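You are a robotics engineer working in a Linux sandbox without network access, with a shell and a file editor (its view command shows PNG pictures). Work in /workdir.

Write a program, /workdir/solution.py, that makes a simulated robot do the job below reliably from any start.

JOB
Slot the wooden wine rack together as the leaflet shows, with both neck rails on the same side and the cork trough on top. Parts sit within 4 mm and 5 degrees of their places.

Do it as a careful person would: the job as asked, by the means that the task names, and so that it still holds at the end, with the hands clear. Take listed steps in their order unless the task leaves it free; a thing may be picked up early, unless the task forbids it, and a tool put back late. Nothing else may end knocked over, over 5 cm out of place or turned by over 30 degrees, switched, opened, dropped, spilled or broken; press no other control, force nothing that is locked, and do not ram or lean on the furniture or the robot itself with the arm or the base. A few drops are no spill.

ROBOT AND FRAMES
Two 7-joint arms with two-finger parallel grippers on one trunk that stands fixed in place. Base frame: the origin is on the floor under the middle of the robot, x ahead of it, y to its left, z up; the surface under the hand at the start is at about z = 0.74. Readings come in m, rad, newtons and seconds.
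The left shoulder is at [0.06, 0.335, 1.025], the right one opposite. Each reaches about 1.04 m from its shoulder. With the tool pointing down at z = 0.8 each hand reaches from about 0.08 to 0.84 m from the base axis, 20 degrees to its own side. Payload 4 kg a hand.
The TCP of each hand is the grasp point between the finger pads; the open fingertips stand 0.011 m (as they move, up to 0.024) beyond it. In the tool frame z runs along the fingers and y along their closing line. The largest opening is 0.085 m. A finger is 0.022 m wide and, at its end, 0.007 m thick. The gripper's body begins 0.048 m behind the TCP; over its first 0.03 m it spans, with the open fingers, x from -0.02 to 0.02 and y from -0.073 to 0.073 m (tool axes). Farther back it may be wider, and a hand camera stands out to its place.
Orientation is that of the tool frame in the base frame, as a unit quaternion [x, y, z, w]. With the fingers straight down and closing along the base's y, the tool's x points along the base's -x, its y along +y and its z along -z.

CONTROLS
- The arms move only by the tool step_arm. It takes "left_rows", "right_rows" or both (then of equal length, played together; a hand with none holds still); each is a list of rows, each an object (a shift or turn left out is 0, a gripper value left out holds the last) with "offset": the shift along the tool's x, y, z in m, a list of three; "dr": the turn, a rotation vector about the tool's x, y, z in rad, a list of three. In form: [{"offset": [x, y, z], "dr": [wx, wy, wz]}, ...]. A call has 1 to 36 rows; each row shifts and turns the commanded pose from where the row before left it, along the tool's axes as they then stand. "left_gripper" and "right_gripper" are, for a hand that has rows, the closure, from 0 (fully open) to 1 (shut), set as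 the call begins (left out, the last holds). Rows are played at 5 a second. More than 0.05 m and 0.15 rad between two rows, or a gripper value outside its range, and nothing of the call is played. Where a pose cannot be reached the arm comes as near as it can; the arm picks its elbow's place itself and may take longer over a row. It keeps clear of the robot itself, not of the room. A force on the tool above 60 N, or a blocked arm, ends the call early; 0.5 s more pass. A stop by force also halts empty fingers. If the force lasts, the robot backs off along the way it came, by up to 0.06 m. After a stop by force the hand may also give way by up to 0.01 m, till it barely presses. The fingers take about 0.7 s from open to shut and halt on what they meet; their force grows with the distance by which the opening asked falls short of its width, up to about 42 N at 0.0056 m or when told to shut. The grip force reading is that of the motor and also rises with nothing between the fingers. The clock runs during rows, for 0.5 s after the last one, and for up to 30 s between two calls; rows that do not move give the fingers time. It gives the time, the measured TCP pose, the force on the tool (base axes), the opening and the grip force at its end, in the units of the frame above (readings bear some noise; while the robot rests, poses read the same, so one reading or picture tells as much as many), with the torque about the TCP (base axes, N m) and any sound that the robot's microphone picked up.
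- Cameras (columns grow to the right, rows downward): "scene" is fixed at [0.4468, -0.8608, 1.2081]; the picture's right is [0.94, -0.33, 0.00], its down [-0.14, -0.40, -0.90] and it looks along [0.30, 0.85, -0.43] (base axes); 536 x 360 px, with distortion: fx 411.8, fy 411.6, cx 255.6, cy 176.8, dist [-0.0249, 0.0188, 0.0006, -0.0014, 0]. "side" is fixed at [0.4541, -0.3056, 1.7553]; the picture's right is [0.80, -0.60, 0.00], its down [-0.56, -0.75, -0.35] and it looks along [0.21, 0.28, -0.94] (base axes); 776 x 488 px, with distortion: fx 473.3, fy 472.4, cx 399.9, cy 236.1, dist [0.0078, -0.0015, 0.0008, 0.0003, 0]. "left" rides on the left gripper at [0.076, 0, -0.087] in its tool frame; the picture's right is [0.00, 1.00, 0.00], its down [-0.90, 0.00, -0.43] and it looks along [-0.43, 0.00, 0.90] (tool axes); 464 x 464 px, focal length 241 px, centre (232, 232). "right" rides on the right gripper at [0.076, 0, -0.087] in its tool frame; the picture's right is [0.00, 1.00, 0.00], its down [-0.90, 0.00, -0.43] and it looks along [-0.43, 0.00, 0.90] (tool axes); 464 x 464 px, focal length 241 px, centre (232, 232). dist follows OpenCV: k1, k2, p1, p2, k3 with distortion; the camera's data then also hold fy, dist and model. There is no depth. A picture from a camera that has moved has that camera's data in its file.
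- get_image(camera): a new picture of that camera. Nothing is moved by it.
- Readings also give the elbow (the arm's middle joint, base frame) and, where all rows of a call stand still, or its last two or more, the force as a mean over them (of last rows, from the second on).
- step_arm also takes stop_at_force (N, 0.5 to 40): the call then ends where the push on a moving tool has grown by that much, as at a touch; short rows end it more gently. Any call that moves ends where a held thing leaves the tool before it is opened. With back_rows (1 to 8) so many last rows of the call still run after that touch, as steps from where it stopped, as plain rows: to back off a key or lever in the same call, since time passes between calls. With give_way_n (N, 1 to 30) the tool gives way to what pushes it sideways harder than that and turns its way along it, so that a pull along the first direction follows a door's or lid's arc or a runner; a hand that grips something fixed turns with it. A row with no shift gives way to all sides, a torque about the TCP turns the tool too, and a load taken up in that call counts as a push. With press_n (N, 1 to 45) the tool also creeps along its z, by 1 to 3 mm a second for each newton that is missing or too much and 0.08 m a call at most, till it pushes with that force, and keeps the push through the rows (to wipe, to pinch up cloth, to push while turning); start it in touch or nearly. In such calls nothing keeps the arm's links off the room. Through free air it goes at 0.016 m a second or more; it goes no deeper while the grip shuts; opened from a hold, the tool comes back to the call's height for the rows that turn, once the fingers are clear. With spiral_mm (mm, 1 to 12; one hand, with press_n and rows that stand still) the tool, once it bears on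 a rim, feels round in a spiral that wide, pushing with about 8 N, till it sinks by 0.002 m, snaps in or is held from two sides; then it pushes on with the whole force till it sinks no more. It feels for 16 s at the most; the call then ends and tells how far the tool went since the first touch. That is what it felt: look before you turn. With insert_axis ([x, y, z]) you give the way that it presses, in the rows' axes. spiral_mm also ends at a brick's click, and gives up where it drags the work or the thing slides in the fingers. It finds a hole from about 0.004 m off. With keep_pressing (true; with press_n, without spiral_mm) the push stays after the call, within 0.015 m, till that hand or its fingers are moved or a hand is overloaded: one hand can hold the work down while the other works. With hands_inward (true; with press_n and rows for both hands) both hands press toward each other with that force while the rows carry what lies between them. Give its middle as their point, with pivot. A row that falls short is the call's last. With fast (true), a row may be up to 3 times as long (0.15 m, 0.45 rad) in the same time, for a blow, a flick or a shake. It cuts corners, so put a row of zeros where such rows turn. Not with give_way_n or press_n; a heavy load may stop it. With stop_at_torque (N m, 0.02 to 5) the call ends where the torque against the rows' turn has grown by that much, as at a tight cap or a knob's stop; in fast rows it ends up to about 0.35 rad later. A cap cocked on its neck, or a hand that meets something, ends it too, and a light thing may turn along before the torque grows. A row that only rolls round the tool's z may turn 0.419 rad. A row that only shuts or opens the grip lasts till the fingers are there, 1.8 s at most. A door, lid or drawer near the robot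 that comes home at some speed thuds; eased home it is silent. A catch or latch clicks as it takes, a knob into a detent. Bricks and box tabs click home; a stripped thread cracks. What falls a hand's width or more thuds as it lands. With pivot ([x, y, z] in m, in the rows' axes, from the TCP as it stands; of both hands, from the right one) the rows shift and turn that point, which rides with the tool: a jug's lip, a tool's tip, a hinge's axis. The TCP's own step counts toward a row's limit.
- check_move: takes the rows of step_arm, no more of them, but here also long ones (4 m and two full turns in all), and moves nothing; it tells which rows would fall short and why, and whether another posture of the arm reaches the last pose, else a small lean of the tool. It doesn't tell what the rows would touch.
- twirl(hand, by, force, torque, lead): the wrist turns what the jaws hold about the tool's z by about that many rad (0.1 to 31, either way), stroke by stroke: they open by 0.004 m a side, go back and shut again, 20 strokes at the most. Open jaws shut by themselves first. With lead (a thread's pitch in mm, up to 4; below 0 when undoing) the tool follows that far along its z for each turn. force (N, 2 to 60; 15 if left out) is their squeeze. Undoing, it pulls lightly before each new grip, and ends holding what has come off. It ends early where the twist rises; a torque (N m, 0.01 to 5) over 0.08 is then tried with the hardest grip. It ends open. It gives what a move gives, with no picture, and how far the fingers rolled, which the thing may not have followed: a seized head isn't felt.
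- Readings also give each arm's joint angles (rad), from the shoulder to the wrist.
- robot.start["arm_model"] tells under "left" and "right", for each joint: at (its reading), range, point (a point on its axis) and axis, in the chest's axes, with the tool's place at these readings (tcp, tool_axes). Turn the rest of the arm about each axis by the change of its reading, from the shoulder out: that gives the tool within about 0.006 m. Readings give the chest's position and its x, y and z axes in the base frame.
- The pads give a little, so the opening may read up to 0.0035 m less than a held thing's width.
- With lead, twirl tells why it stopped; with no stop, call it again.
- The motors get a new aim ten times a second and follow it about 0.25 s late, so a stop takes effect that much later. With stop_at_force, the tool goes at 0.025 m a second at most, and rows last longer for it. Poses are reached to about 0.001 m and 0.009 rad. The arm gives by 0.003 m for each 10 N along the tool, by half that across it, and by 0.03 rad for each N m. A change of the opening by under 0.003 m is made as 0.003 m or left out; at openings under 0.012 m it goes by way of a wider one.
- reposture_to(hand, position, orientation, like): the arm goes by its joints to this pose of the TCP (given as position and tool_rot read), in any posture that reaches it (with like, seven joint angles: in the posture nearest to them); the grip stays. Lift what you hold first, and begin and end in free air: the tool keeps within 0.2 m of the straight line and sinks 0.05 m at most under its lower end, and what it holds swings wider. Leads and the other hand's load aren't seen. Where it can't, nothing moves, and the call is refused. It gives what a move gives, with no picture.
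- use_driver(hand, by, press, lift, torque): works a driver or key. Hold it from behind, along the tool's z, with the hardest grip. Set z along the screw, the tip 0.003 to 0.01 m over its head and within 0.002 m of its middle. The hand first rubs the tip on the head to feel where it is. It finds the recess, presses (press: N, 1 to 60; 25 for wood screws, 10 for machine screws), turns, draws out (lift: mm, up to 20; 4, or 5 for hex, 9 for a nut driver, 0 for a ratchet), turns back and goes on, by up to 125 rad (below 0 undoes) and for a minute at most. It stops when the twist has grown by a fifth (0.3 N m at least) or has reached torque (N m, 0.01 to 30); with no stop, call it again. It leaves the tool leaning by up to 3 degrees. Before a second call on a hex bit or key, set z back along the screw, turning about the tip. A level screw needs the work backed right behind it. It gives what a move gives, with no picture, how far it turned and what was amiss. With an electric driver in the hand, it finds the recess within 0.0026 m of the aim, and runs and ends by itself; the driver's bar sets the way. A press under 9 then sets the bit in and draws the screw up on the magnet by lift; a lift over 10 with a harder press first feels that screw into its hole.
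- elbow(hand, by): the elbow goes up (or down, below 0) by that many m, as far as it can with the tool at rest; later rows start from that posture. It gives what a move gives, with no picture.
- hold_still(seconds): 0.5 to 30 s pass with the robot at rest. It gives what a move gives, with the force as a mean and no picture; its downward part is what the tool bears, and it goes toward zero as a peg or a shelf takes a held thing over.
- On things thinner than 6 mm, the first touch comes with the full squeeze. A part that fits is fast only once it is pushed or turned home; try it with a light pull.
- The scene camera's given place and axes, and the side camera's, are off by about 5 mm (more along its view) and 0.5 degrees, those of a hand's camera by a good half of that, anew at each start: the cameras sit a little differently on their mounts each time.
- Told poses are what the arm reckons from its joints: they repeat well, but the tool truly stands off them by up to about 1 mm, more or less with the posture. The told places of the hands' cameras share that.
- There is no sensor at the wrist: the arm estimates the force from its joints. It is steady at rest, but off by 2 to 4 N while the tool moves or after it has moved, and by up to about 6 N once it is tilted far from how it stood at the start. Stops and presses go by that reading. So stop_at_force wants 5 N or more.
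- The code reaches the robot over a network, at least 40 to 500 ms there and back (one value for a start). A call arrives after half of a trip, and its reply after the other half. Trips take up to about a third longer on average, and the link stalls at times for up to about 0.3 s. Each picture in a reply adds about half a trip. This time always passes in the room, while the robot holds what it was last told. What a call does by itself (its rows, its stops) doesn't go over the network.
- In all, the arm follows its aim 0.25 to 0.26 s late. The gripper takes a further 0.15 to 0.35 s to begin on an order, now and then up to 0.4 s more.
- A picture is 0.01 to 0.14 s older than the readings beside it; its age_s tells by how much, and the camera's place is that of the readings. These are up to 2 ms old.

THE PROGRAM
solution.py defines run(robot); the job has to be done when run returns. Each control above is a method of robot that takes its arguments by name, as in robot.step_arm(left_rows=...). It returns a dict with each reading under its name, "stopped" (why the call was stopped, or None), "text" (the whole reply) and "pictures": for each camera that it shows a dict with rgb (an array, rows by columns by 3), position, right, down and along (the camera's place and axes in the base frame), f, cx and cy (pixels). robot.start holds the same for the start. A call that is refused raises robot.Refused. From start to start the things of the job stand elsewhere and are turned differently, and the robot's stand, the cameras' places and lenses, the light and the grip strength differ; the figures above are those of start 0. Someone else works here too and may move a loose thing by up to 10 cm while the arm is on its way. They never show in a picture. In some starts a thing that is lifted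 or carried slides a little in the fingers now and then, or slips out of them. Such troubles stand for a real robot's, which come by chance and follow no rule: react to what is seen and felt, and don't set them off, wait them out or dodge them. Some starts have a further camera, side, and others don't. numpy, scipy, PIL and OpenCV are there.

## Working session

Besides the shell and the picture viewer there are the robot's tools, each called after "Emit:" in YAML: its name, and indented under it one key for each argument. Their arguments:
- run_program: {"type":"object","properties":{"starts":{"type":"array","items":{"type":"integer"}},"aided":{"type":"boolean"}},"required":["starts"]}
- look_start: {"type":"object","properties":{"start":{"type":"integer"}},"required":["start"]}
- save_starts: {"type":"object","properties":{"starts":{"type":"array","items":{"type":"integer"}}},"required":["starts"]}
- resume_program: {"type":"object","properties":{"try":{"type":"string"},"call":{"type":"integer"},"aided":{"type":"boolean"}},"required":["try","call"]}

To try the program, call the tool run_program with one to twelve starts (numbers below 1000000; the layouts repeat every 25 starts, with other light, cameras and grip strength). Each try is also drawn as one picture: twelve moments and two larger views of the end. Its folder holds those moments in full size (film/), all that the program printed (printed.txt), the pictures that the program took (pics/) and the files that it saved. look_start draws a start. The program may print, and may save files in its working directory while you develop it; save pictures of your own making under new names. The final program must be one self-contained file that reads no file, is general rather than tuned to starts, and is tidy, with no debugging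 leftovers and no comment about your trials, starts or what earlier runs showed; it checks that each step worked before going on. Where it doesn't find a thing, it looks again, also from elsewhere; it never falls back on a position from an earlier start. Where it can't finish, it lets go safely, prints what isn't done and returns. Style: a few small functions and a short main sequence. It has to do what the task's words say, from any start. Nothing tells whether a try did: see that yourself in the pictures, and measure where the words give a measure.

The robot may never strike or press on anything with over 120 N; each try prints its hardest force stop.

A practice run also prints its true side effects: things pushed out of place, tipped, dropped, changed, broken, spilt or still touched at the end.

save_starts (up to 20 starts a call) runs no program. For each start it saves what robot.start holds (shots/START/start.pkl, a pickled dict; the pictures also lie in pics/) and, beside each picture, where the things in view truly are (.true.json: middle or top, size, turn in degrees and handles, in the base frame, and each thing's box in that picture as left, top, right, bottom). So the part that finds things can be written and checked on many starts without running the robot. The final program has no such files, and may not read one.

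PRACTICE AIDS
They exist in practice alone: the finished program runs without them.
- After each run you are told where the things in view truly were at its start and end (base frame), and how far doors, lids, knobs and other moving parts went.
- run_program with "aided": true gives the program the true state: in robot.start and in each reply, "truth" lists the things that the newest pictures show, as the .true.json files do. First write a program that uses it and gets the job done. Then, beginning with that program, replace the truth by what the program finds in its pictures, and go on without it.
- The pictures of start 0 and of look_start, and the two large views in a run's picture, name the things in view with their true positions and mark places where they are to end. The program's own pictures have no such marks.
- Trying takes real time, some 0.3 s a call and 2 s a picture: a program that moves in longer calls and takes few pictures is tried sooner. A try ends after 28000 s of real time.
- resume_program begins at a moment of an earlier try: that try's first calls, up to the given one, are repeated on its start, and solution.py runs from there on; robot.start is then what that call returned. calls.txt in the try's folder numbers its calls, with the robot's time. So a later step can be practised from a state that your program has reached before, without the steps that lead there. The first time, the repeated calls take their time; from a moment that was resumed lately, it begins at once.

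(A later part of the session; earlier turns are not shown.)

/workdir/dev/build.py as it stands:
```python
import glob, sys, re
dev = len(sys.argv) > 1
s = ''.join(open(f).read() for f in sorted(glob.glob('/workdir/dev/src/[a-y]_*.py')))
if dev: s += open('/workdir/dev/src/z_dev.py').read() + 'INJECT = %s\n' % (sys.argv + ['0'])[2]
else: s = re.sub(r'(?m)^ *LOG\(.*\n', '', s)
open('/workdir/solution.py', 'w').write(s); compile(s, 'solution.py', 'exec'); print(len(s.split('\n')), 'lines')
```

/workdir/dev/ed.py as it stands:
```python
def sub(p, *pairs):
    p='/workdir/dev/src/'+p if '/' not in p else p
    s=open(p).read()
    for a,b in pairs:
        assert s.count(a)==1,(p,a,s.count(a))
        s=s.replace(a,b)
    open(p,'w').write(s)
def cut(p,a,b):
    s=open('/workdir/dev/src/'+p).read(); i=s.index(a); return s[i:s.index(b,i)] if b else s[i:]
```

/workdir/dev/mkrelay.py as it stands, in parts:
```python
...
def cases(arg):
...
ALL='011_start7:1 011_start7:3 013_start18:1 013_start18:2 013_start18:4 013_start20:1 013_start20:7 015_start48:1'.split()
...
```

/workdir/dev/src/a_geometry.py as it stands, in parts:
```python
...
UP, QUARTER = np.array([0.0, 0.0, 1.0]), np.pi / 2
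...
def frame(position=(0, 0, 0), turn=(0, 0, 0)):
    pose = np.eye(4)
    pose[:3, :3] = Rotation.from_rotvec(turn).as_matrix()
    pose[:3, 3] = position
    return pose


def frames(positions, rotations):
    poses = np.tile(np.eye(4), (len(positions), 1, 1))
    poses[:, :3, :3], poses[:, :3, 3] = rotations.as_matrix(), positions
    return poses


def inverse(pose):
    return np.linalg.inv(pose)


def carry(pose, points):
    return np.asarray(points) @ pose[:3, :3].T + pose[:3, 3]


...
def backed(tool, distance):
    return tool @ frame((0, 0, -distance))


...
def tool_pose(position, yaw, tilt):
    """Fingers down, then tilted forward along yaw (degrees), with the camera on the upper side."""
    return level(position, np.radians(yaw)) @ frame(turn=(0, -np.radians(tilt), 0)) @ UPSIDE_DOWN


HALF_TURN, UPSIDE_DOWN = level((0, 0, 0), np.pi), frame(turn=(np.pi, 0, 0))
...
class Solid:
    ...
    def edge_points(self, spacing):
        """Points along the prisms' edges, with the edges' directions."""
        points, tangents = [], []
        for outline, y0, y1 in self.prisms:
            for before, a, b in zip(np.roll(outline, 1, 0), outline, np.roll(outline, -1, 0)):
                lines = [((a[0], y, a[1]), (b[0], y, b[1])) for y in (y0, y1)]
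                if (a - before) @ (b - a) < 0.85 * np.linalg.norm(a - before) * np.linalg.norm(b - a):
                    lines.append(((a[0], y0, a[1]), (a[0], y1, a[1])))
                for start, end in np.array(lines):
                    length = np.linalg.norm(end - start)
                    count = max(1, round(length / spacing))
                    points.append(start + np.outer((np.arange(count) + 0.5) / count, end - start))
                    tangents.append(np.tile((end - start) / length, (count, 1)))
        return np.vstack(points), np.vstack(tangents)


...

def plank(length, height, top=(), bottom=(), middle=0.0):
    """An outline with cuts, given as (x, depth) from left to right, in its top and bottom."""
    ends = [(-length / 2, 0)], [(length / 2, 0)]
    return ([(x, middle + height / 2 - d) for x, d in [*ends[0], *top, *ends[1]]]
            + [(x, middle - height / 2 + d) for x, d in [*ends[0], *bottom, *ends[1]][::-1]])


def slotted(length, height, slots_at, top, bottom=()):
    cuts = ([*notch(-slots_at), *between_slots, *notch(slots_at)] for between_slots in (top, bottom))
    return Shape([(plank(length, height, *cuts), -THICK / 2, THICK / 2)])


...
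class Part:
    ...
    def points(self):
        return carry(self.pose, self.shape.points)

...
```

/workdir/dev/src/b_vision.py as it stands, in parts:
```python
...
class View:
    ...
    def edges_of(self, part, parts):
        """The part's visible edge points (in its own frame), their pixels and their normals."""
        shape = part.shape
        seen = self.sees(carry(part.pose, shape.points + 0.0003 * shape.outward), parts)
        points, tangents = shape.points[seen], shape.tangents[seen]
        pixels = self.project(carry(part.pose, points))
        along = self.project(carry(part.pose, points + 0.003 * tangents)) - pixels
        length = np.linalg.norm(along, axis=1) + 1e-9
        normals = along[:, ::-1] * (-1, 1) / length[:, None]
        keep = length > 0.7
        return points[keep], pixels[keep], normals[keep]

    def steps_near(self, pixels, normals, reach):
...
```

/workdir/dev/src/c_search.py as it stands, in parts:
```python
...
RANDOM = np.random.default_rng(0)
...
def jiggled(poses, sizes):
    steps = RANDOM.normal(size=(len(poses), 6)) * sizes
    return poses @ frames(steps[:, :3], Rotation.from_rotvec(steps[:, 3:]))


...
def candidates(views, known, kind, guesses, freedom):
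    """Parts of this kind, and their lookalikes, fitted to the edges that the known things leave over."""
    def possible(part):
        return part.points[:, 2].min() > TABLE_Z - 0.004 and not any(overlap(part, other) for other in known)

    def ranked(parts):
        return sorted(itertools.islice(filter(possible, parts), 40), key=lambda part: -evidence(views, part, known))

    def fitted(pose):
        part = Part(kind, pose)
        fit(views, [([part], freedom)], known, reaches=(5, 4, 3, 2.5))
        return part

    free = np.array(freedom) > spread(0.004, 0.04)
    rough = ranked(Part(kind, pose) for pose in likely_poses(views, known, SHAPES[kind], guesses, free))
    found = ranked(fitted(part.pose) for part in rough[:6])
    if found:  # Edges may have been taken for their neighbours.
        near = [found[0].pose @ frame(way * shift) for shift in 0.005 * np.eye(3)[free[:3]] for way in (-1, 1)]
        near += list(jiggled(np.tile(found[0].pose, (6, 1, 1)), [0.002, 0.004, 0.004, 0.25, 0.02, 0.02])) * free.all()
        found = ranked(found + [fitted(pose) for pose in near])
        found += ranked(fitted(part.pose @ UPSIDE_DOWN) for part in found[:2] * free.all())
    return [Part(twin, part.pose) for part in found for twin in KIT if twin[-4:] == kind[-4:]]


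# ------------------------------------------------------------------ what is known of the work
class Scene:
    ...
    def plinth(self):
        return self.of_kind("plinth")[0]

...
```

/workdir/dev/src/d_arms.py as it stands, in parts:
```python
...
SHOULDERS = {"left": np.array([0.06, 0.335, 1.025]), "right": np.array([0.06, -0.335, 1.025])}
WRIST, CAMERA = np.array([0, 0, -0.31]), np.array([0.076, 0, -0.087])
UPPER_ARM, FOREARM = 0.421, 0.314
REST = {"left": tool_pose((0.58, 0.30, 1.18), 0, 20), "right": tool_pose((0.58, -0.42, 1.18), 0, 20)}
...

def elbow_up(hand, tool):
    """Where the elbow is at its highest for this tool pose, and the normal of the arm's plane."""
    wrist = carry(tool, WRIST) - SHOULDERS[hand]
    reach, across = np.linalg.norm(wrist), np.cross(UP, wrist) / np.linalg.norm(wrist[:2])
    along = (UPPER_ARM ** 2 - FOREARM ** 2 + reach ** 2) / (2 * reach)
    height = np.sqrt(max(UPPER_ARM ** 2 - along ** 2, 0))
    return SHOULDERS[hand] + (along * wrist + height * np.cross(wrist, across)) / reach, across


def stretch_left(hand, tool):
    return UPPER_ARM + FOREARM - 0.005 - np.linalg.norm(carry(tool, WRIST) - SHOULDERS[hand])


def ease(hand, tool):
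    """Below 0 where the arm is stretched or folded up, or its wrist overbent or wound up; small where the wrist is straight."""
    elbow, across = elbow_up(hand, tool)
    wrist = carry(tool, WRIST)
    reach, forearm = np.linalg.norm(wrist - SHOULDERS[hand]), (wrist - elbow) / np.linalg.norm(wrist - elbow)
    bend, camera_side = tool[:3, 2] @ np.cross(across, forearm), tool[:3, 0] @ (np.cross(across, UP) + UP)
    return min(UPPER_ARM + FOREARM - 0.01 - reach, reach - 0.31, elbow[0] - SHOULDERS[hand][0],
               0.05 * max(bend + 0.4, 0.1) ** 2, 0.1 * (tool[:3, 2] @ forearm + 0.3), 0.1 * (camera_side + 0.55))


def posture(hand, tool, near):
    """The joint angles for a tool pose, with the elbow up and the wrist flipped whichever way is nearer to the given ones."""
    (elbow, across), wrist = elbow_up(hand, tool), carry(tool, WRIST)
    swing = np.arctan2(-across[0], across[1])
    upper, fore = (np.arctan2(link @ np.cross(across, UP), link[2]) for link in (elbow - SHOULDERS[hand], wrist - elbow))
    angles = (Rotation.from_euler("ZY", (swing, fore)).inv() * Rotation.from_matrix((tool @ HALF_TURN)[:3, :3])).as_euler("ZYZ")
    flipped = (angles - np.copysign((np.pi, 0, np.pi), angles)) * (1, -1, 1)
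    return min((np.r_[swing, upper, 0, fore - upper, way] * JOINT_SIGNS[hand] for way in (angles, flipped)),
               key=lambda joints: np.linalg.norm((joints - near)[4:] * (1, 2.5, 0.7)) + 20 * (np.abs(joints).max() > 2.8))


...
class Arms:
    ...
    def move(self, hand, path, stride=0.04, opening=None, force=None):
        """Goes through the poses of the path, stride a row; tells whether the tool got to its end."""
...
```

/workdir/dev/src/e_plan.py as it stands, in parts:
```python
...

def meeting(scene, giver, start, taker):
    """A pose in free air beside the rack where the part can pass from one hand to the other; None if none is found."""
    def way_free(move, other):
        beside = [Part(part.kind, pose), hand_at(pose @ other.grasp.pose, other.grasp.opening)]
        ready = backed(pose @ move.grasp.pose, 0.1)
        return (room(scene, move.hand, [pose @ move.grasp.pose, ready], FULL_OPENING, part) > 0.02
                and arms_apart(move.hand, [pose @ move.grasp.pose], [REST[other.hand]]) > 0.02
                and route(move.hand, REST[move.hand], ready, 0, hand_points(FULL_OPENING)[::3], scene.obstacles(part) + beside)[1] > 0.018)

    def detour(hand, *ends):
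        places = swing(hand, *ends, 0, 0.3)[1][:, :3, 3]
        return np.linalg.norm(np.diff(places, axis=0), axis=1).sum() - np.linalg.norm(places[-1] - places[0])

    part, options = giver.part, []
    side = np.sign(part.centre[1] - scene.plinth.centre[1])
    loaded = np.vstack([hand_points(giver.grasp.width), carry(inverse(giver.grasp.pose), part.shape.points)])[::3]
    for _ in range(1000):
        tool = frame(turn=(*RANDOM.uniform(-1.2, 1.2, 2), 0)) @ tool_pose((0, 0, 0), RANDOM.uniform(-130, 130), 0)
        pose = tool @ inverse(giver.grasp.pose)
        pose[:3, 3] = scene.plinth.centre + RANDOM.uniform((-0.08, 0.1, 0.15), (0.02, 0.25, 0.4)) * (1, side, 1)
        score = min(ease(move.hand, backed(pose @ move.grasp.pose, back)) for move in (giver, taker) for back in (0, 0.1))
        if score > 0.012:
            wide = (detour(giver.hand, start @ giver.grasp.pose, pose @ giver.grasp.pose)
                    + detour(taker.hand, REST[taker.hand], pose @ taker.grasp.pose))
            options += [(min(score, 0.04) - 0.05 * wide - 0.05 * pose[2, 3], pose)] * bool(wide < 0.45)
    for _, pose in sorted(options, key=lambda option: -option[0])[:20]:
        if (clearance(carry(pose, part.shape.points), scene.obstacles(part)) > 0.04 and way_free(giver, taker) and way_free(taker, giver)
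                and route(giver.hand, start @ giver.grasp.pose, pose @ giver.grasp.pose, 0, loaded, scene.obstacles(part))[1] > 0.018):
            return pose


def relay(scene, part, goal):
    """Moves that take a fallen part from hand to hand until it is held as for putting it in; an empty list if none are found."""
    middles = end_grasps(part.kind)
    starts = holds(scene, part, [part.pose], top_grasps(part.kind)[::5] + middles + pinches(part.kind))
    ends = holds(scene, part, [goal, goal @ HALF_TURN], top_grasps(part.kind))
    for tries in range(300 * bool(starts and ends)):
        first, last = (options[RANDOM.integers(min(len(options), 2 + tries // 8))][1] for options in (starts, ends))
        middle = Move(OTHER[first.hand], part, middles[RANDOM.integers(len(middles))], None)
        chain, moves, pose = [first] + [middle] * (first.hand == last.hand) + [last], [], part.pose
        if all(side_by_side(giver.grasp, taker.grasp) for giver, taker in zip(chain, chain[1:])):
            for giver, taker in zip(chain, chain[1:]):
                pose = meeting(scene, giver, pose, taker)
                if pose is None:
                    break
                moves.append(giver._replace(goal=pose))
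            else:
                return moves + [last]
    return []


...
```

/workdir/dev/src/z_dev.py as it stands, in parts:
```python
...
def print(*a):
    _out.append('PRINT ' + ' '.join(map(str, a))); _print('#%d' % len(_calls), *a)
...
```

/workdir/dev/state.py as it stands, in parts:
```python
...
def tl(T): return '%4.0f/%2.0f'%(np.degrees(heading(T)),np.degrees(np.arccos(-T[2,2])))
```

```bash
cd /workdir; cat dev/ed.py; cat > /tmp/e.py <<'EOF'
exec(open('/workdir/dev/ed.py').read())
sub('d_arms.py',
('''def elbow_up(hand, tool):
    """Where the elbow is at its highest for this tool pose, and the normal of the arm's plane."""
    wrist = carry(tool, WRIST) - SHOULDERS[hand]
    reach, across = np.linalg.norm(wrist), np.cross(UP, wrist) / np.linalg.norm(wrist[:2])
    along = (UPPER_ARM ** 2 - FOREARM ** 2 + reach ** 2) / (2 * reach)
    height = np.sqrt(max(UPPER_ARM ** 2 - along ** 2, 0))
''','''def wrist_of(tool):
    return tool[..., :3, :3] @ WRIST + tool[..., :3, 3]


def elbow_up(hand, tool):
    """Where the elbow is at its highest for a tool pose (or for each of many), and the normal of the arm's plane."""
    wrist = wrist_of(tool) - SHOULDERS[hand]
    reach, across = length(wrist)[..., None], np.cross(UP, wrist) / length(wrist[..., :2])[..., None]
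    along = (UPPER_ARM ** 2 - FOREARM ** 2 + reach ** 2) / (2 * reach)
    height = np.sqrt(np.maximum(UPPER_ARM ** 2 - along ** 2, 0))
'''),
('np.linalg.norm(carry(tool, WRIST) - SHOULDERS[hand])\n','length(wrist_of(tool) - SHOULDERS[hand])\n'),
('''    elbow, across = elbow_up(hand, tool)
    wrist = carry(tool, WRIST)
    reach, forearm = np.linalg.norm(wrist - SHOULDERS[hand]), (wrist - elbow) / np.linalg.norm(wrist - elbow)
    bend, camera_side = tool[:3, 2] @ np.cross(across, forearm), tool[:3, 0] @ (np.cross(across, UP) + UP)
    return min(UPPER_ARM + FOREARM - 0.01 - reach, reach - 0.31, elbow[0] - SHOULDERS[hand][0],
               0.05 * max(bend + 0.4, 0.1) ** 2, 0.1 * (tool[:3, 2] @ forearm + 0.3), 0.1 * (camera_side + 0.55))
''','''    (elbow, across), wrist = elbow_up(hand, tool), wrist_of(tool)
    reach, forearm = length(wrist - SHOULDERS[hand]), (wrist - elbow) / FOREARM
    straight, bend, camera_side = ((tool[..., :3, axis] * way).sum(-1) for axis, way in (
        (2, forearm), (2, np.cross(across, forearm)), (0, np.cross(across, UP) + UP)))
    return np.min([UPPER_ARM + FOREARM - 0.01 - reach, reach - 0.31, elbow[..., 0] - SHOULDERS[hand][0],
                   0.05 * np.maximum(bend + 0.4, 0.1) ** 2, 0.1 * (straight + 0.3), 0.1 * (camera_side + 0.55)], axis=0)
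'''),
('elbow_up(hand, tool), carry(tool, WRIST)\n    swing','elbow_up(hand, tool), wrist_of(tool)\n    swing'))
sub('a_geometry.py',('''def carry(pose, points):''','''def length(vectors):
    return np.linalg.norm(vectors, axis=-1)


def carry(pose, points):'''),
('''                    length = np.linalg.norm(end - start)
                    count = max(1, round(length / spacing))
''','''                    count = max(1, round(length(end - start) / spacing))
'''),('(end - start) / length, (count, 1)','(end - start) / length(end - start), (count, 1)'),
('def plank(length, height,','def plank(span, height,'),('[(-length / 2, 0)], [(length / 2, 0)]','[(-span / 2, 0)], [(span / 2, 0)]'),
('def slotted(length, height','def slotted(span, height'),('plank(length, height, *cuts)','plank(span, height, *cuts)'))
sub('b_vision.py',('''        length = np.linalg.norm(along, axis=1) + 1e-9
        normals = along[:, ::-1] * (-1, 1) / length[:, None]
        keep = length > 0.7
        return points[keep], pixels[keep], normals[keep]
''','''        keep = length(along) > 0.7
        return points[keep], pixels[keep], along[keep, ::-1] * (-1, 1) / length(along[keep])[:, None]
'''))
sub('e_plan.py',('''    part, options = giver.part, []
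''','''    part, count = giver.part, 30000
'''),
('''    for _ in range(1000):
        tool = frame(turn=(*RANDOM.uniform(-1.2, 1.2, 2), 0)) @ tool_pose((0, 0, 0), RANDOM.uniform(-130, 130), 0)
        pose = tool @ inverse(giver.grasp.pose)
        pose[:3, 3] = scene.plinth.centre + RANDOM.uniform((-0.08, 0.1, 0.15), (0.02, 0.25, 0.4)) * (1, side, 1)
        score = min(ease(move.hand, backed(pose @ move.grasp.pose, back)) for move in (giver, taker) for back in (0, 0.1))
        if score > 0.012:
            wide = (detour(giver.hand, start @ giver.grasp.pose, pose @ giver.grasp.pose)
                    + detour(taker.hand, REST[taker.hand], pose @ taker.grasp.pose))
            options += [(min(score, 0.04) - 0.05 * wide - 0.05 * pose[2, 3], pose)] * bool(wide < 0.45)
    for _, pose in sorted(options, key=lambda option: -option[0])[:20]:
''','''    places = scene.plinth.centre + RANDOM.uniform((-0.08, 0.1, 0.15), (0.02, 0.25, 0.4), (count, 3)) * (1, side, 1)
    poses = frames(places, Rotation.from_quat(RANDOM.normal(size=(count, 4))))
    poses = poses[(poses @ giver.grasp.pose)[:, 2, 2] < -0.1]
    comfort = np.min([ease(move.hand, backed(poses @ move.grasp.pose, back)) for move in (giver, taker) for back in (0, 0.1)], axis=0)
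    options = []
    for pose, score in list(zip(poses[comfort > 0.012], comfort[comfort > 0.012]))[:60]:
        wide = (detour(giver.hand, start @ giver.grasp.pose, pose @ giver.grasp.pose)
                + detour(taker.hand, REST[taker.hand], pose @ taker.grasp.pose))
        options += [(min(score, 0.04) - 0.05 * wide - 0.05 * pose[2, 3], pose)] * bool(wide < 0.45)
    for _, pose in sorted(options, key=lambda option: -option[0]):
'''))
EOF
python3 /tmp/e.py; cat > /tmp/rel2.py <<'EOF'
exec(open('/workdir/dev/mkrelay.py').read().split("if __name__")[0])
_m=meeting; N=[0,0]
def meeting(*a):
    r=_m(*a); N[0]+=1; N[1]+=r is not None; return r
for arg in sys.argv[1:] or ALL:
    for sc,part,goal in cases(arg):
      for k in range(2):
        N[:]=0,0; t=time.time(); m=relay(sc,part,goal)
        print(arg,part.kind,[x.hand[0] for x in m],'%.0fs'%(time.time()-t),N,end=' ')
        for a,b in zip(m,m[1:]): print('|',np.round(a.goal[:3,3],2),tl(a.goal@a.grasp.pose),tl(a.goal@b.grasp.pose),'ease %.3f'%min(ease(x.hand,a.goal@x.grasp.pose) for x in (a,b)),end='')
        print(flush=True)
EOF
(python3 /tmp/rel2.py 011_start7:1 011_start7:3 013_start18:4 013_start20:7 > /tmp/r1.txt 2>&1 &); python3 /tmp/rel2.py 013_start18:1 013_start20:1 015_start48:1; sleep 30; cat /tmp/r1.txt
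```

```text
def sub(p, *pairs):
    p='/workdir/dev/src/'+p if '/' not in p else p
    s=open(p).read()
    for a,b in pairs:
        assert s.count(a)==1,(p,a,s.count(a))
        s=s.replace(a,b)
    open(p,'w').write(s)
def cut(p,a,b):
    s=open('/workdir/dev/src/'+p).read(); i=s.index(a); return s[i:s.index(b,i)] if b else s[i:]
013_start18:1 neck rail ['l', 'r', 'l'] 24s [29, 3] | [0.61 0.09 1.05] -135/33   19/76 ease 0.023| [0.69 0.11 1.08]  -18/77   68/55 ease 0.014
013_start18:1 neck rail ['l', 'r', 'l'] 12s [34, 4] | [0.65 0.04 0.97] -130/40    8/76 ease 0.019| [0.7  0.12 1.1 ]  -46/58   72/55 ease 0.020
013_start20:1 neck rail ['l', 'r', 'l'] 4s [8, 3] | [0.59 0.13 1.  ]   20/43   95/75 ease 0.016| [0.67 0.12 0.99]  102/47 -108/43 ease 0.037
013_start20:1 neck rail ['l', 'r', 'l'] 6s [18, 8] | [0.65 0.19 0.95]   54/31   -9/43 ease 0.039| [0.68 0.1  1.13]  -44/62   67/55 ease 0.026
015_start48:1 neck rail ['l', 'r', 'l'] 7s [21, 9] | [0.67 0.14 1.06]  -93/36  -16/59 ease 0.028| [0.65 0.14 1.16]  -15/75   66/63 ease 0.018
015_start48:1 neck rail ['l', 'r', 'l'] 2s [2, 2] | [0.65 0.24 1.  ]   27/35    2/51 ease 0.043| [0.6  0.18 1.1 ]   -9/77   68/62 ease 0.014
011_start7:1 belly rail ['l', 'r', 'l'] 3s [4, 3] | [0.65 0.04 1.03]   31/28  -11/55 ease 0.031| [ 0.62 -0.02  1.11]  -24/76   63/56 ease 0.015
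011_start7:1 belly rail ['l', 'r', 'l'] 3s [8, 3] | [ 0.62 -0.03  1.05]   38/41   -1/49 ease 0.041| [0.64 0.01 1.09]  -50/65   62/52 ease 0.017
011_start7:3 neck rail ['l', 'r', 'l'] 11s [30, 4] | [0.66 0.09 0.93]  -23/68   44/73 ease 0.023| [0.6  0.06 1.14]  -32/73   69/49 ease 0.016
011_start7:3 neck rail ['l', 'r', 'l'] 9s [22, 7] | [ 0.66 -0.04  1.03] -133/41   -1/52 ease 0.043| [0.67 0.01 1.07]  -56/58   67/48 ease 0.019
011_start7:3 belly rail ['l', 'r', 'l'] 9s [35, 12] | [ 0.63 -0.01  1.03] -139/50    4/66 ease 0.029| [0.69 0.   1.01]  106/54 -103/40 ease 0.038
011_start7:3 belly rail ['l', 'r', 'l'] 5s [9, 4] | [ 0.64 -0.    1.06] -150/43    6/56 ease 0.027| [0.64 0.05 1.09]  125/51  -98/43 ease 0.039
013_start18:4 side ['r', 'l', 'r'] 7s [32, 5] | [ 0.61 -0.31  1.15]  -73/62  -21/67 ease 0.025| [ 0.68 -0.19  1.11]   29/71  -20/84 ease 0.015
013_start18:4 side ['r', 'l', 'r'] 2s [5, 2] | [ 0.61 -0.32  1.05]  -76/61  -16/63 ease 0.022| [ 0.68 -0.3   1.11]    7/79  -37/79 ease 0.012
013_start18:4 side ['r', 'l', 'r'] 3s [2, 2] | [ 0.6  -0.26  0.97]  140/81   20/68 ease 0.016| [ 0.63 -0.28  1.14] -133/59   98/44 ease 0.041
013_start18:4 side ['r', 'l', 'r'] 2s [2, 2] | [ 0.64 -0.27  1.16]   83/28 -131/56 ease 0.034| [ 0.67 -0.33  1.06]   24/73  -70/54 ease 0.013
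013_start20:7 side ['r', 'l', 'r'] 2s [2, 2] | [ 0.68 -0.27  1.09]  -90/47  -19/78 ease 0.017| [ 0.58 -0.28  1.1 ] -176/79  -54/73 ease 0.015
013_start20:7 side ['r', 'l', 'r'] 2s [6, 2] | [ 0.6  -0.29  1.02]  -61/59    0/65 ease 0.022| [ 0.65 -0.25  1.08]   24/70  -36/81 ease 0.016
013_start20:7 side ['r', 'l', 'r'] 3s [6, 3] | [ 0.68 -0.27  1.16]  -52/70   24/71 ease 0.025| [ 0.63 -0.24  1.13]   22/70  -73/58 ease 0.023
013_start20:7 side ['r', 'l', 'r'] 3s [4, 2] | [ 0.6  -0.2   1.07]  -80/32 -101/37 ease 0.041| [ 0.61 -0.29  0.99] -117/48   97/48 ease 0.043
```

```bash
cd /workdir; cat > /tmp/e.py <<'EOF'
exec(open('/workdir/dev/ed.py').read())
sub('e_plan.py',('''def meeting(scene, giver, start, taker):
    """A pose in free air beside the rack where the part can pass from one hand to the other; None if none is found."""''',
'''def meeting(scene, giver, start, taker, least_ease):
    """A pose in free air beside the rack where the part can pass from one hand to the other; None if none is found."""'''),
('poses[comfort > 0.012], comfort[comfort > 0.012]','poses[comfort > least_ease], comfort[comfort > least_ease]'),
('meeting(scene, giver, pose, taker)\n','meeting(scene, giver, pose, taker, max(0.032 - 0.0001 * tries, 0.012))\n'),
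('range(300 * bool','range(400 * bool'),('2 + tries // 8','2 + tries // 12'))
EOF
python3 /tmp/e.py; (python3 /tmp/rel2.py 011_start7:1 011_start7:3 013_start18:4 013_start20:7 > /tmp/r1.txt 2>&1 &); python3 /tmp/rel2.py 013_start18:1 013_start20:1 015_start48:1; sleep 30; cat /tmp/r1.txt; cat dev/cal.py; ls dev/cal
```

```text
013_start18:1 neck rail [] 58s [117, 8] 
013_start18:1 neck rail ['l', 'r', 'l'] 48s [105, 10] | [0.61 0.15 0.92]   16/41   68/74 ease 0.018| [0.68 0.06 1.11]  -29/74   61/56 ease 0.013
013_start20:1 neck rail ['r', 'l'] 20s [94, 32] | [0.6  0.14 1.02]   20/69 -143/36 ease 0.027
013_start20:1 neck rail ['l', 'r', 'l'] 13s [72, 23] | [0.59 0.18 0.92]   10/11   74/62 ease 0.033| [0.64 0.07 1.06]   97/33 -119/57 ease 0.035
015_start48:1 neck rail ['l', 'r', 'l'] 4s [14, 5] | [0.64 0.18 1.04] -121/47   15/46 ease 0.040| [0.7  0.13 0.93]   98/52  -97/35 ease 0.035
015_start48:1 neck rail ['l', 'r', 'l'] 6s [26, 9] | [0.69 0.18 0.98] -113/35   17/60 ease 0.038| [0.67 0.21 0.97]  110/50  -91/38 ease 0.046
011_start7:1 belly rail ['l', 'r', 'l'] 6s [33, 10] | [ 0.62 -0.04  1.06] -143/47   -8/45 ease 0.049| [ 0.67 -0.04  1.03]   99/42 -112/53 ease 0.038
011_start7:1 belly rail ['l', 'r', 'l'] 4s [15, 6] | [0.62 0.07 1.02] -122/36    7/57 ease 0.035| [0.66 0.   1.06]  100/59 -103/33 ease 0.033
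011_start7:3 neck rail ['l', 'r', 'l'] 3s [9, 2] | [0.66 0.05 0.97]   60/28    1/50 ease 0.049| [ 0.6  -0.03  1.01]   85/48  -96/42 ease 0.048
011_start7:3 neck rail ['l', 'r', 'l'] 2s [2, 2] | [0.63 0.02 1.03]   57/23   -3/56 ease 0.038| [0.67 0.04 0.99]  104/52  -98/40 ease 0.041
011_start7:3 belly rail ['l', 'r', 'l'] 5s [22, 7] | [ 0.61 -0.03  1.04] -137/48    5/57 ease 0.037| [ 0.66 -0.02  1.02]  104/51 -110/44 ease 0.036
011_start7:3 belly rail ['l', 'r', 'l'] 6s [37, 12] | [0.65 0.01 1.02] -129/43    4/52 ease 0.041| [0.62 0.04 1.03]  108/50 -101/44 ease 0.042
013_start18:4 side ['r', 'l', 'r'] 3s [11, 2] | [ 0.61 -0.29  0.97]   24/33  -44/46 ease 0.051| [ 0.62 -0.21  1.09] -107/44  107/43 ease 0.056
013_start18:4 side ['r', 'l', 'r'] 4s [25, 2] | [ 0.63 -0.28  1.02]   16/44  -37/43 ease 0.052| [ 0.61 -0.19  1.05] -111/53   93/44 ease 0.044
013_start18:4 side ['r', 'l', 'r'] 13s [46, 11] | [ 0.64 -0.31  1.05]  -84/53   32/61 ease 0.023| [ 0.65 -0.22  1.14] -133/61   99/41 ease 0.035
013_start18:4 side ['r', 'l', 'r'] 17s [42, 16] | [ 0.64 -0.32  1.02]  -94/30 -105/42 ease 0.054| [ 0.65 -0.3   1.14]   37/62  -71/60 ease 0.024
013_start20:7 side ['r', 'l', 'r'] 5s [25, 4] | [ 0.62 -0.22  1.  ]    9/35  -37/44 ease 0.054| [ 0.68 -0.25  1.1 ] -133/60  107/52 ease 0.038
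013_start20:7 side ['r', 'l', 'r'] 4s [21, 3] | [ 0.63 -0.29  1.01]   29/26  -36/51 ease 0.048| [ 0.61 -0.19  1.08] -112/50   90/34 ease 0.050
013_start20:7 side ['r', 'l', 'r'] 2s [2, 2] | [ 0.64 -0.25  0.94]  -49/28  -70/41 ease 0.047| [ 0.6  -0.21  1.13] -118/51  118/55 ease 0.040
013_start20:7 side ['r', 'l', 'r'] 4s [12, 2] | [ 0.59 -0.2   1.04]  109/39 -102/46 ease 0.041| [ 0.59 -0.14  1.05] -111/49   96/45 ease 0.048
# calibration stress bench: cal.py PATTERN SCALE SEED ; SCALE 0 = mounts as recorded, else redrawn at SCALE x the real spread
exec(open('/workdir/dev/lib.py').read())
def load_cal(f,scale=0,seed=0):
    rows,true,parts=pickle.load(open(f,'rb')); true=dict(zip(HANDS,true)); rng=np.random.default_rng([seed,sum(map(ord,f))])
    want={h:frame(rng.normal(0,1,3)*(0.0025,0.002,0.004)*scale,rng.normal(0,0.004*scale,3)) if scale else true[h] for h in HANDS}
    mounts={h:Unknown(np.eye(4),spread(0.003,0.006)) for h in HANDS}; views=[]
    for h,rgb,told,_,hands,reading in rows:
        T=told@true[h]@inverse(want[h])
        op=[reading[k+'_opening'] if reading else FULL_OPENING for k in HANDS]
        v=View(dict(rgb=rgb,position=T[:3,3],right=T[:3,0],down=T[:3,1],along=T[:3,2],f=241.,cx=232.,cy=232.),mounts[h],[Obstacle(hand_solid(o,k!=h),p[0]) for k,o,p in zip(HANDS,op,hands)]); v.hand=h; views.append(v)
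    return views,mounts,want,[Part(*p) for p in parts]
def errs(parts,tr): return [(p.centre-min(tr,key=lambda t:np.linalg.norm(t.centre-p.centre)+(t.kind!=p.kind)).centre)*1e3 for p in parts]
def mstr(mounts,want): return ' '.join(str(np.round(step_between(want[h],mounts[h].pose)*1e3,1).tolist()) for h in HANDS)
if __name__=='__main__':
  for f in sorted(glob.glob('/workdir/dev/cal/%s.pkl'%sys.argv[1])):
    views,mounts,want,tr=load_cal(f,float(sys.argv[2]),int(sys.argv[3])); sc=Scene(); t=time.time(); RANDOM=np.random.default_rng(int(sys.argv[3]))
    for h in HANDS:
        own=[v for v in views if v.hand==h]; locate_camera(own,own[-1].hands[HANDS.index(h)].pose@inverse(HAND_AXES)); mounts[h].spread=np.array(spread(0.002,0.006))
    sc.update(views,list(mounts.values())); e=np.abs(errs(sc.parts,tr)).max()
    print(os.path.basename(f)[:-4],len(sc.parts),'err %.1f'%e,[(p.kind,np.round(d,1).tolist(),'%.2f(%d)'%agreement(views,p,sc.parts),p.upright) for p,d in zip(sc.parts,errs(sc.parts,tr)) if np.abs(d).max()>1.8],sc.missing(),'%.0fs'%(time.time()-t),flush=True)
004_start0.pkl
005_start14.pkl
005_start17.pkl
005_start31.pkl
005_start33.pkl
005_start44.pkl
005_start49.pkl
005_start7.pkl
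009_start13.pkl
010_start1.pkl
010_start10.pkl
010_start12.pkl
010_start15.pkl
010_start16.pkl
010_start2.pkl
010_start4.pkl
010_start5.pkl
010_start6.pkl
010_start8.pkl
010_start9.pkl
011_start7.pkl
013_start18.pkl
013_start20.pkl
014_start52.pkl
015_start34.pkl
015_start48.pkl
015_start51.pkl
015_start77.pkl
```

```bash
cd /workdir; (for s in 005_start7 013_start20; do python3 dev/cal.py $s 0 1; done > /tmp/c1.txt 2>&1 &) ; python3 dev/cal.py 010_start10 0 1; python3 dev/kin.py 2 17; sleep 45; cat /tmp/c1.txt
```

```text
2 The rack is together.
   calls 212 near=0.018 stretch=0.008 arms=0.049 L=[0.29, 0.33, 0.29, 0.29, 0.29, 0.29, 0.29, 0.29, 0.39] mw=1 35s
17 The rack is together.
   calls 213 near=0.018 stretch=0.004 arms=0.036 L=[0.29, 0.33, 0.29, 0.29, 0.29, 0.29, 0.29, 0.29, 0.39] mw=1 34s
Traceback (most recent call last):
  File "/workdir/dev/cal.py", line 19, in <module>
    sc.update(views,list(mounts.values())); e=np.abs(errs(sc.parts,tr)).max()
    ~~~~~~~~~^^^^^^^^^^^^^^^^^^^^^^^^^^^^^
  File "/workdir/dev/src/c_search.py", line 221, in update
    self.search(views, freedom)
    ~~~~~~~~~~~^^^^^^^^^^^^^^^^
  File "/workdir/dev/src/c_search.py", line 206, in search
    found += candidates(views, self.around(), kind, guesses, freedom)
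             ~~~~~~~~~~^^^^^^^^^^^^^^^^^^^^^^^^^^^^^^^^^^^^^^^^^^^^^^
  File "/workdir/dev/src/c_search.py", line 142, in candidates
    near += list(jiggled(np.tile(found[0].pose, (6, 1, 1)), [0.002, 0.004, 0.004, 0.25, 0.02, 0.02])) * free.all()
            ~~~~~~~~~~~~~~~~~~~~~~~~~~~~~~~~~~~~~~~~~~~~~~~~~~~~~~~~~~~~~~~~~~~~~~~~~~~~~~~~~~~~~~~~~~^~~~~~~~~~~~
TypeError: can't multiply sequence by non-int of type 'numpy.bool'
Traceback (most recent call last):
  File "/workdir/dev/cal.py", line 19, in <module>
    sc.update(views,list(mounts.values())); e=np.abs(errs(sc.parts,tr)).max()
    ~~~~~~~~~^^^^^^^^^^^^^^^^^^^^^^^^^^^^^
  File "/workdir/dev/src/c_search.py", line 221, in update
    self.search(views, freedom)
    ~~~~~~~~~~~^^^^^^^^^^^^^^^^
  File "/workdir/dev/src/c_search.py", line 206, in search
    found += candidates(views, self.around(), kind, guesses, freedom)
             ~~~~~~~~~~^^^^^^^^^^^^^^^^^^^^^^^^^^^^^^^^^^^^^^^^^^^^^^
  File "/workdir/dev/src/c_search.py", line 142, in candidates
    near += list(jiggled(np.tile(found[0].pose, (6, 1, 1)), [0.002, 0.004, 0.004, 0.25, 0.02, 0.02])) * free.all()
            ~~~~~~~~~~~~~~~~~~~~~~~~~~~~~~~~~~~~~~~~~~~~~~~~~~~~~~~~~~~~~~~~~~~~~~~~~~~~~~~~~~~~~~~~~~^~~~~~~~~~~~
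TypeError: can't multiply sequence by non-int of type 'numpy.bool'Traceback (most recent call last):
  File "/workdir/dev/cal.py", line 19, in <module>
    sc.update(views,list(mounts.values())); e=np.abs(errs(sc.parts,tr)).max()
    ~~~~~~~~~^^^^^^^^^^^^^^^^^^^^^^^^^^^^^
  File "/workdir/dev/src/c_search.py", line 221, in update
    self.search(views, freedom)
    ~~~~~~~~~~~^^^^^^^^^^^^^^^^
  File "/workdir/dev/src/c_search.py", line 206, in search
    found += candidates(views, self.around(), kind, guesses, freedom)
             ~~~~~~~~~~^^^^^^^^^^^^^^^^^^^^^^^^^^^^^^^^^^^^^^^^^^^^^^
  File "/workdir/dev/src/c_search.py", line 142, in candidates
    near += list(jiggled(np.tile(found[0].pose, (6, 1, 1)), [0.002, 0.004, 0.004, 0.25, 0.02, 0.02])) * free.all()
            ~~~~~~~~~~~~~~~~~~~~~~~~~~~~~~~~~~~~~~~~~~~~~~~~~~~~~~~~~~~~~~~~~~~~~~~~~~~~~~~~~~~~~~~~~~^~~~~~~~~~~~
TypeError: can't multiply sequence by non-int of type 'numpy.bool'
```

```bash
cd /workdir; cat > /tmp/e.py <<'EOF'
exec(open('/workdir/dev/ed.py').read())
sub('c_search.py',(cut('c_search.py','''    if found:  # Edges''','''    return [Part(twin'''),
'''    if found:  # Edges may have been taken for their neighbours.
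        near = [found[0].pose @ frame(way * shift) for shift in 0.005 * np.eye(3)[free[:3]] for way in (-1, 1)]
        found = ranked(found + [fitted(pose) for pose in near])
    if found and free.all():
        near = jiggled(np.tile(found[0].pose, (6, 1, 1)), [0.002, 0.004, 0.004, 0.25, 0.02, 0.02])
        found = ranked(found + [fitted(pose) for pose in near])
        found += ranked(fitted(part.pose @ UPSIDE_DOWN) for part in found[:2])
'''))
EOF
python3 /tmp/e.py; (for s in 005_start7 013_start20 015_start34; do python3 dev/cal.py $s 0 1; done > /tmp/c1.txt 2>&1 &) ; for s in 010_start10 015_start51 015_start48; do python3 dev/cal.py $s 0 1; done; sleep 15; cat /tmp/c1.txt
```

```text
010_start10 10 err 1.5 [] [] 49s
015_start51 10 err 1.8 [('trough', [-0.3, -0.7, 1.8], '0.86(2134)', np.True_)] [] 51s
015_start48 10 err 1.8 [] [] 47s
005_start7 10 err 1.3 [] [] 40s
013_start20 10 err 1.9 [('trough', [0.4, -0.6, 1.9], '0.69(1840)', np.True_)] [] 48s
015_start34 10 err 0.9 [] [] 50s
```

```bash
cd /workdir; python3 dev/build.py dev
```

```text
1370 lines
```

Emit:
run_program:
  starts: [59,76,73,42]

```text
start 59: the program ran to its end; ended at 605 s after 315 calls; force stops 0; side effects: none; picture: runs/016_start59/film.png
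truly, at the start (base frame, m): rack plinth middle [0.751, -0.071, 0.766], turned -89.0 degrees; neck rail middle [0.675, 0.077, 0.779], turned 0.0 degrees; belly rail middle [0.675, 0.197, 0.779], turned 0.0 degrees; rack side middle [0.675, -0.268, 0.805], turned 0.0 degrees; rack side middle [0.675, -0.316, 0.805], turned 0.0 degrees; neck rail middle [0.675, 0.137, 0.779], turned 0.0 degrees; belly rail middle [0.675, 0.257, 0.779], turned 0.0 degrees; rack side middle [0.675, -0.364, 0.805], turned 0.0 degrees; rack side middle [0.675, -0.412, 0.805], turned 0.0 degrees; cork trough middle [0.675, -0.469, 0.761], turned 0.0 degrees; blue work board middle [0.685, -0.098, 0.752], turned -90.0 degrees
truly, at the end (base frame, m): rack plinth middle [0.671, -0.096, 0.766], turned -30.0 degrees; neck rail middle [0.713, -0.022, 0.789], turned -30.0 degrees; belly rail middle [0.629, -0.169, 0.789], turned -30.0 degrees; rack side middle [0.758, -0.145, 0.851], turned 60.0 degrees; rack side middle [0.585, -0.045, 0.851], turned 60.0 degrees; neck rail middle [0.714, -0.021, 0.913], turned -30.0 degrees; belly rail middle [0.629, -0.169, 0.913], turned -30.0 degrees; rack side middle [0.758, -0.145, 0.975], turned 60.0 degrees; rack side middle [0.585, -0.045, 0.975], turned 60.0 degrees; cork trough middle [0.673, -0.095, 1.035], turned -30.0 degrees; door lever middle [0.339, 0.572, 1.021], turned to -0.0 degrees (shut 0.0, open 40.0)
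truly, parts that move: door lever turns from 0 (shut) to 40 (open) degrees: -0 at the start, -0 to -0 on the way, -0 at the end
#315 The rack is together.
#315 real 894 cpu 123

start 76: the program ran to its end; ended at 557 s after 308 calls; force stops 0; side effects: none; picture: runs/016_start76/film.png
truly, at the start (base frame, m): rack plinth middle [0.757, -0.006, 0.766], turned -89.0 degrees; neck rail middle [0.723, 0.168, 0.779], turned 1.0 degrees; belly rail middle [0.721, 0.288, 0.779], turned 1.0 degrees; rack side middle [0.73, -0.177, 0.805], turned 1.0 degrees; rack side middle [0.731, -0.225, 0.805], turned 1.0 degrees; neck rail middle [0.722, 0.228, 0.779], turned 1.0 degrees; belly rail middle [0.72, 0.348, 0.779], turned 1.0 degrees; rack side middle [0.732, -0.273, 0.805], turned 1.0 degrees; rack side middle [0.733, -0.321, 0.805], turned 1.0 degrees; cork trough middle [0.72, -0.402, 0.761], turned -174.0 degrees; blue work board middle [0.737, -0.006, 0.752], turned -89.0 degrees
truly, at the end (base frame, m): rack plinth middle [0.699, -0.001, 0.766], turned -31.0 degrees; neck rail middle [0.742, 0.072, 0.789], turned -31.0 degrees; belly rail middle [0.656, -0.075, 0.789], turned -31.0 degrees; rack side middle [0.785, -0.052, 0.851], turned 59.0 degrees; rack side middle [0.613, 0.05, 0.851], turned 59.0 degrees; neck rail middle [0.742, 0.072, 0.913], turned -31.0 degrees; belly rail middle [0.656, -0.074, 0.913], turned -31.0 degrees; rack side middle [0.785, -0.052, 0.975], turned 59.0 degrees; rack side middle [0.613, 0.05, 0.975], turned 59.0 degrees; cork trough middle [0.699, -0.001, 1.035], turned 149.0 degrees; door lever middle [0.389, 0.622, 1.021], turned to -0.0 degrees (shut 0.0, open 40.0)
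truly, parts that move: door lever turns from 0 (shut) to 40 (open) degrees: -0 at the start, -0 to -0 on the way, -0 at the end
#308 The rack is together.
#308 real 863 cpu 119

start 73: the program ran to its end; ended at 597 s after 310 calls; force stops 0; side effects: none; picture: runs/016_start73/film.png
truly, at the start (base frame, m): rack plinth middle [0.739, 0.028, 0.766], turned -72.0 degrees; neck rail middle [0.678, 0.203, 0.779], turned 1.0 degrees; belly rail middle [0.675, 0.323, 0.779], turned 1.0 degrees; rack side middle [0.684, -0.142, 0.805], turned 1.0 degrees; rack side middle [0.685, -0.19, 0.805], turned 1.0 degrees; neck rail middle [0.676, 0.263, 0.779], turned 1.0 degrees; belly rail middle [0.674, 0.383, 0.779], turned 1.0 degrees; rack side middle [0.686, -0.238, 0.805], turned 1.0 degrees; rack side middle [0.686, -0.286, 0.805], turned 1.0 degrees; cork trough middle [0.688, -0.343, 0.761], turned 1.0 degrees; blue work board middle [0.691, 0.028, 0.752], turned -89.0 degrees; door lever middle [0.339, 0.672, 1.021], turned to -0.0 degrees (shut 0.0, open 40.0)
truly, at the end (base frame, m): rack plinth middle [0.677, 0.029, 0.766], turned -30.0 degrees; neck rail middle [0.72, 0.102, 0.789], turned -30.0 degrees; belly rail middle [0.634, -0.045, 0.789], turned -30.0 degrees; rack side middle [0.764, -0.021, 0.851], turned 60.0 degrees; rack side middle [0.59, 0.078, 0.851], turned 60.0 degrees; neck rail middle [0.719, 0.102, 0.913], turned -30.0 degrees; belly rail middle [0.635, -0.045, 0.913], turned -30.0 degrees; rack side middle [0.764, -0.02, 0.975], turned 60.0 degrees; rack side middle [0.59, 0.078, 0.975], turned 60.0 degrees; cork trough middle [0.677, 0.029, 1.035], turned -30.0 degrees
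truly, parts that move: door lever turns from 0 (shut) to 40 (open) degrees: -0 at the start, -0 to -0 on the way, -0 at the end
#310 The rack is together.
#310 real 873 cpu 124

start 42: the program ran to its end; ended at 769 s after 379 calls; force stops 0; side effects: none; picture: runs/016_start42/film.png
truly, at the start (base frame, m): rack plinth middle [0.795, 0.017, 0.766], turned -171.0 degrees; neck rail middle [0.737, 0.185, 0.779], turned -1.0 degrees; belly rail middle [0.739, 0.305, 0.779], turned -1.0 degrees; rack side middle [0.73, -0.16, 0.805], turned -1.0 degrees; rack side middle [0.729, -0.208, 0.805], turned -1.0 degrees; neck rail middle [0.738, 0.245, 0.779], turned -1.0 degrees; belly rail middle [0.74, 0.365, 0.779], turned -1.0 degrees; rack side middle [0.728, -0.256, 0.805], turned -1.0 degrees; rack side middle [0.727, -0.304, 0.805], turned -1.0 degrees; cork trough middle [0.689, -0.368, 0.761], turned -179.0 degrees; door lever middle [0.389, 0.672, 1.021], turned to -0.0 degrees (shut 0.0, open 40.0); blue work board middle [0.743, 0.01, 0.752], turned -91.0 degrees
truly, at the end (base frame, m): rack plinth middle [0.702, 0.011, 0.766], turned 150.0 degrees; neck rail middle [0.744, 0.085, 0.789], turned -30.0 degrees; belly rail middle [0.659, -0.062, 0.789], turned -30.0 degrees; rack side middle [0.788, -0.039, 0.851], turned 60.0 degrees; rack side middle [0.615, 0.062, 0.851], turned 60.0 degrees; neck rail middle [0.744, 0.085, 0.913], turned -30.0 degrees; belly rail middle [0.659, -0.062, 0.913], turned -30.0 degrees; rack side middle [0.788, -0.039, 0.975], turned 60.0 degrees; rack side middle [0.615, 0.062, 0.975], turned 60.0 degrees; cork trough middle [0.702, 0.011, 1.035], turned 150.0 degrees; door lever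 middle [0.389, 0.672, 1.021], turned to -0.0 degrees (shut 0.0, open 40.0)
truly, parts that move: door lever turns from 0 (shut) to 40 (open) degrees: -0 at the start, -0 to -0 on the way, -0 at the end
#85 Setback: the left hand didn't get there (stopped in row 4 (left hand): the held thing left the tool; the commanded pose is now the measured one)
#205 Setback: the left hand didn't get there (stopped in row 7 (left hand): the held thing left the tool; the commanded pose is now the measured one)
#379 The rack is together.
#379 real 1113 cpu 164
```

```bash
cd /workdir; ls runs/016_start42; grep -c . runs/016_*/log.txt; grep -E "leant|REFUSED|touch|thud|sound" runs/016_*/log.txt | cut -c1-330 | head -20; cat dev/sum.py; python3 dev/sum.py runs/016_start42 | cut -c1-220
```

```text
calls.pkl
calls.txt
film
film.png
log.txt
pics
printed.txt
solution.py
runs/016_start42/log.txt:428
runs/016_start59/log.txt:355
runs/016_start73/log.txt:347
runs/016_start76/log.txt:343
runs/016_start42/log.txt:  205 t418 step l n7 [739.3 245.1 972.2|-1.2 -20.3 -179.9] F[-0.5, 0.9, 1.0] o0.0 g31 e[0.33, 0.3, 1.34] j[0.1, 1.0, -0.2]heard: thud stopped in row 7 (left hand): the held thing left the tool; the commanded pose is now the measured one
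import sys,re
for n in sys.argv[1:]:
    print('==',n)
    for l in open(f'/workdir/runs/{n}/log.txt'):
        if l.startswith('PRINT'): print('   ',l.strip()[6:150])
        elif re.match(r'#\d+ survey',l):
            odd=[f'{k} [{a}|{b}] {c}' for k,a,b,c in re.findall(r'(plinth|side|neck rail|belly rail|trough) \[([^|]*)\|([^\]]*)\] (\S+)',l) if max(abs(float(x)) for x in b.split()[1:])>3 or float(c[:4])<0.7]
            print(l.split()[0],'survey',*odd,l[l.index('missing'):].strip())
        elif re.match(r'#\d+ plan',l) and l.count("('")>1: print(l.strip().replace('0.','.'))
        elif re.match(r'#\d+ seated',l): print(l.split()[0],'seated',l.split()[2],l[l.index('off='):].strip())
== runs/016_start42Traceback (most recent call last):
  File "/workdir/dev/sum.py", line 4, in <module>
    for l in open(f'/workdir/runs/{n}/log.txt'):
             ~~~~^^^^^^^^^^^^^^^^^^^^^^^^^^^^^^
FileNotFoundError: [Errno 2] No such file or directory: '/workdir/runs/runs/016_start42/log.txt'
```

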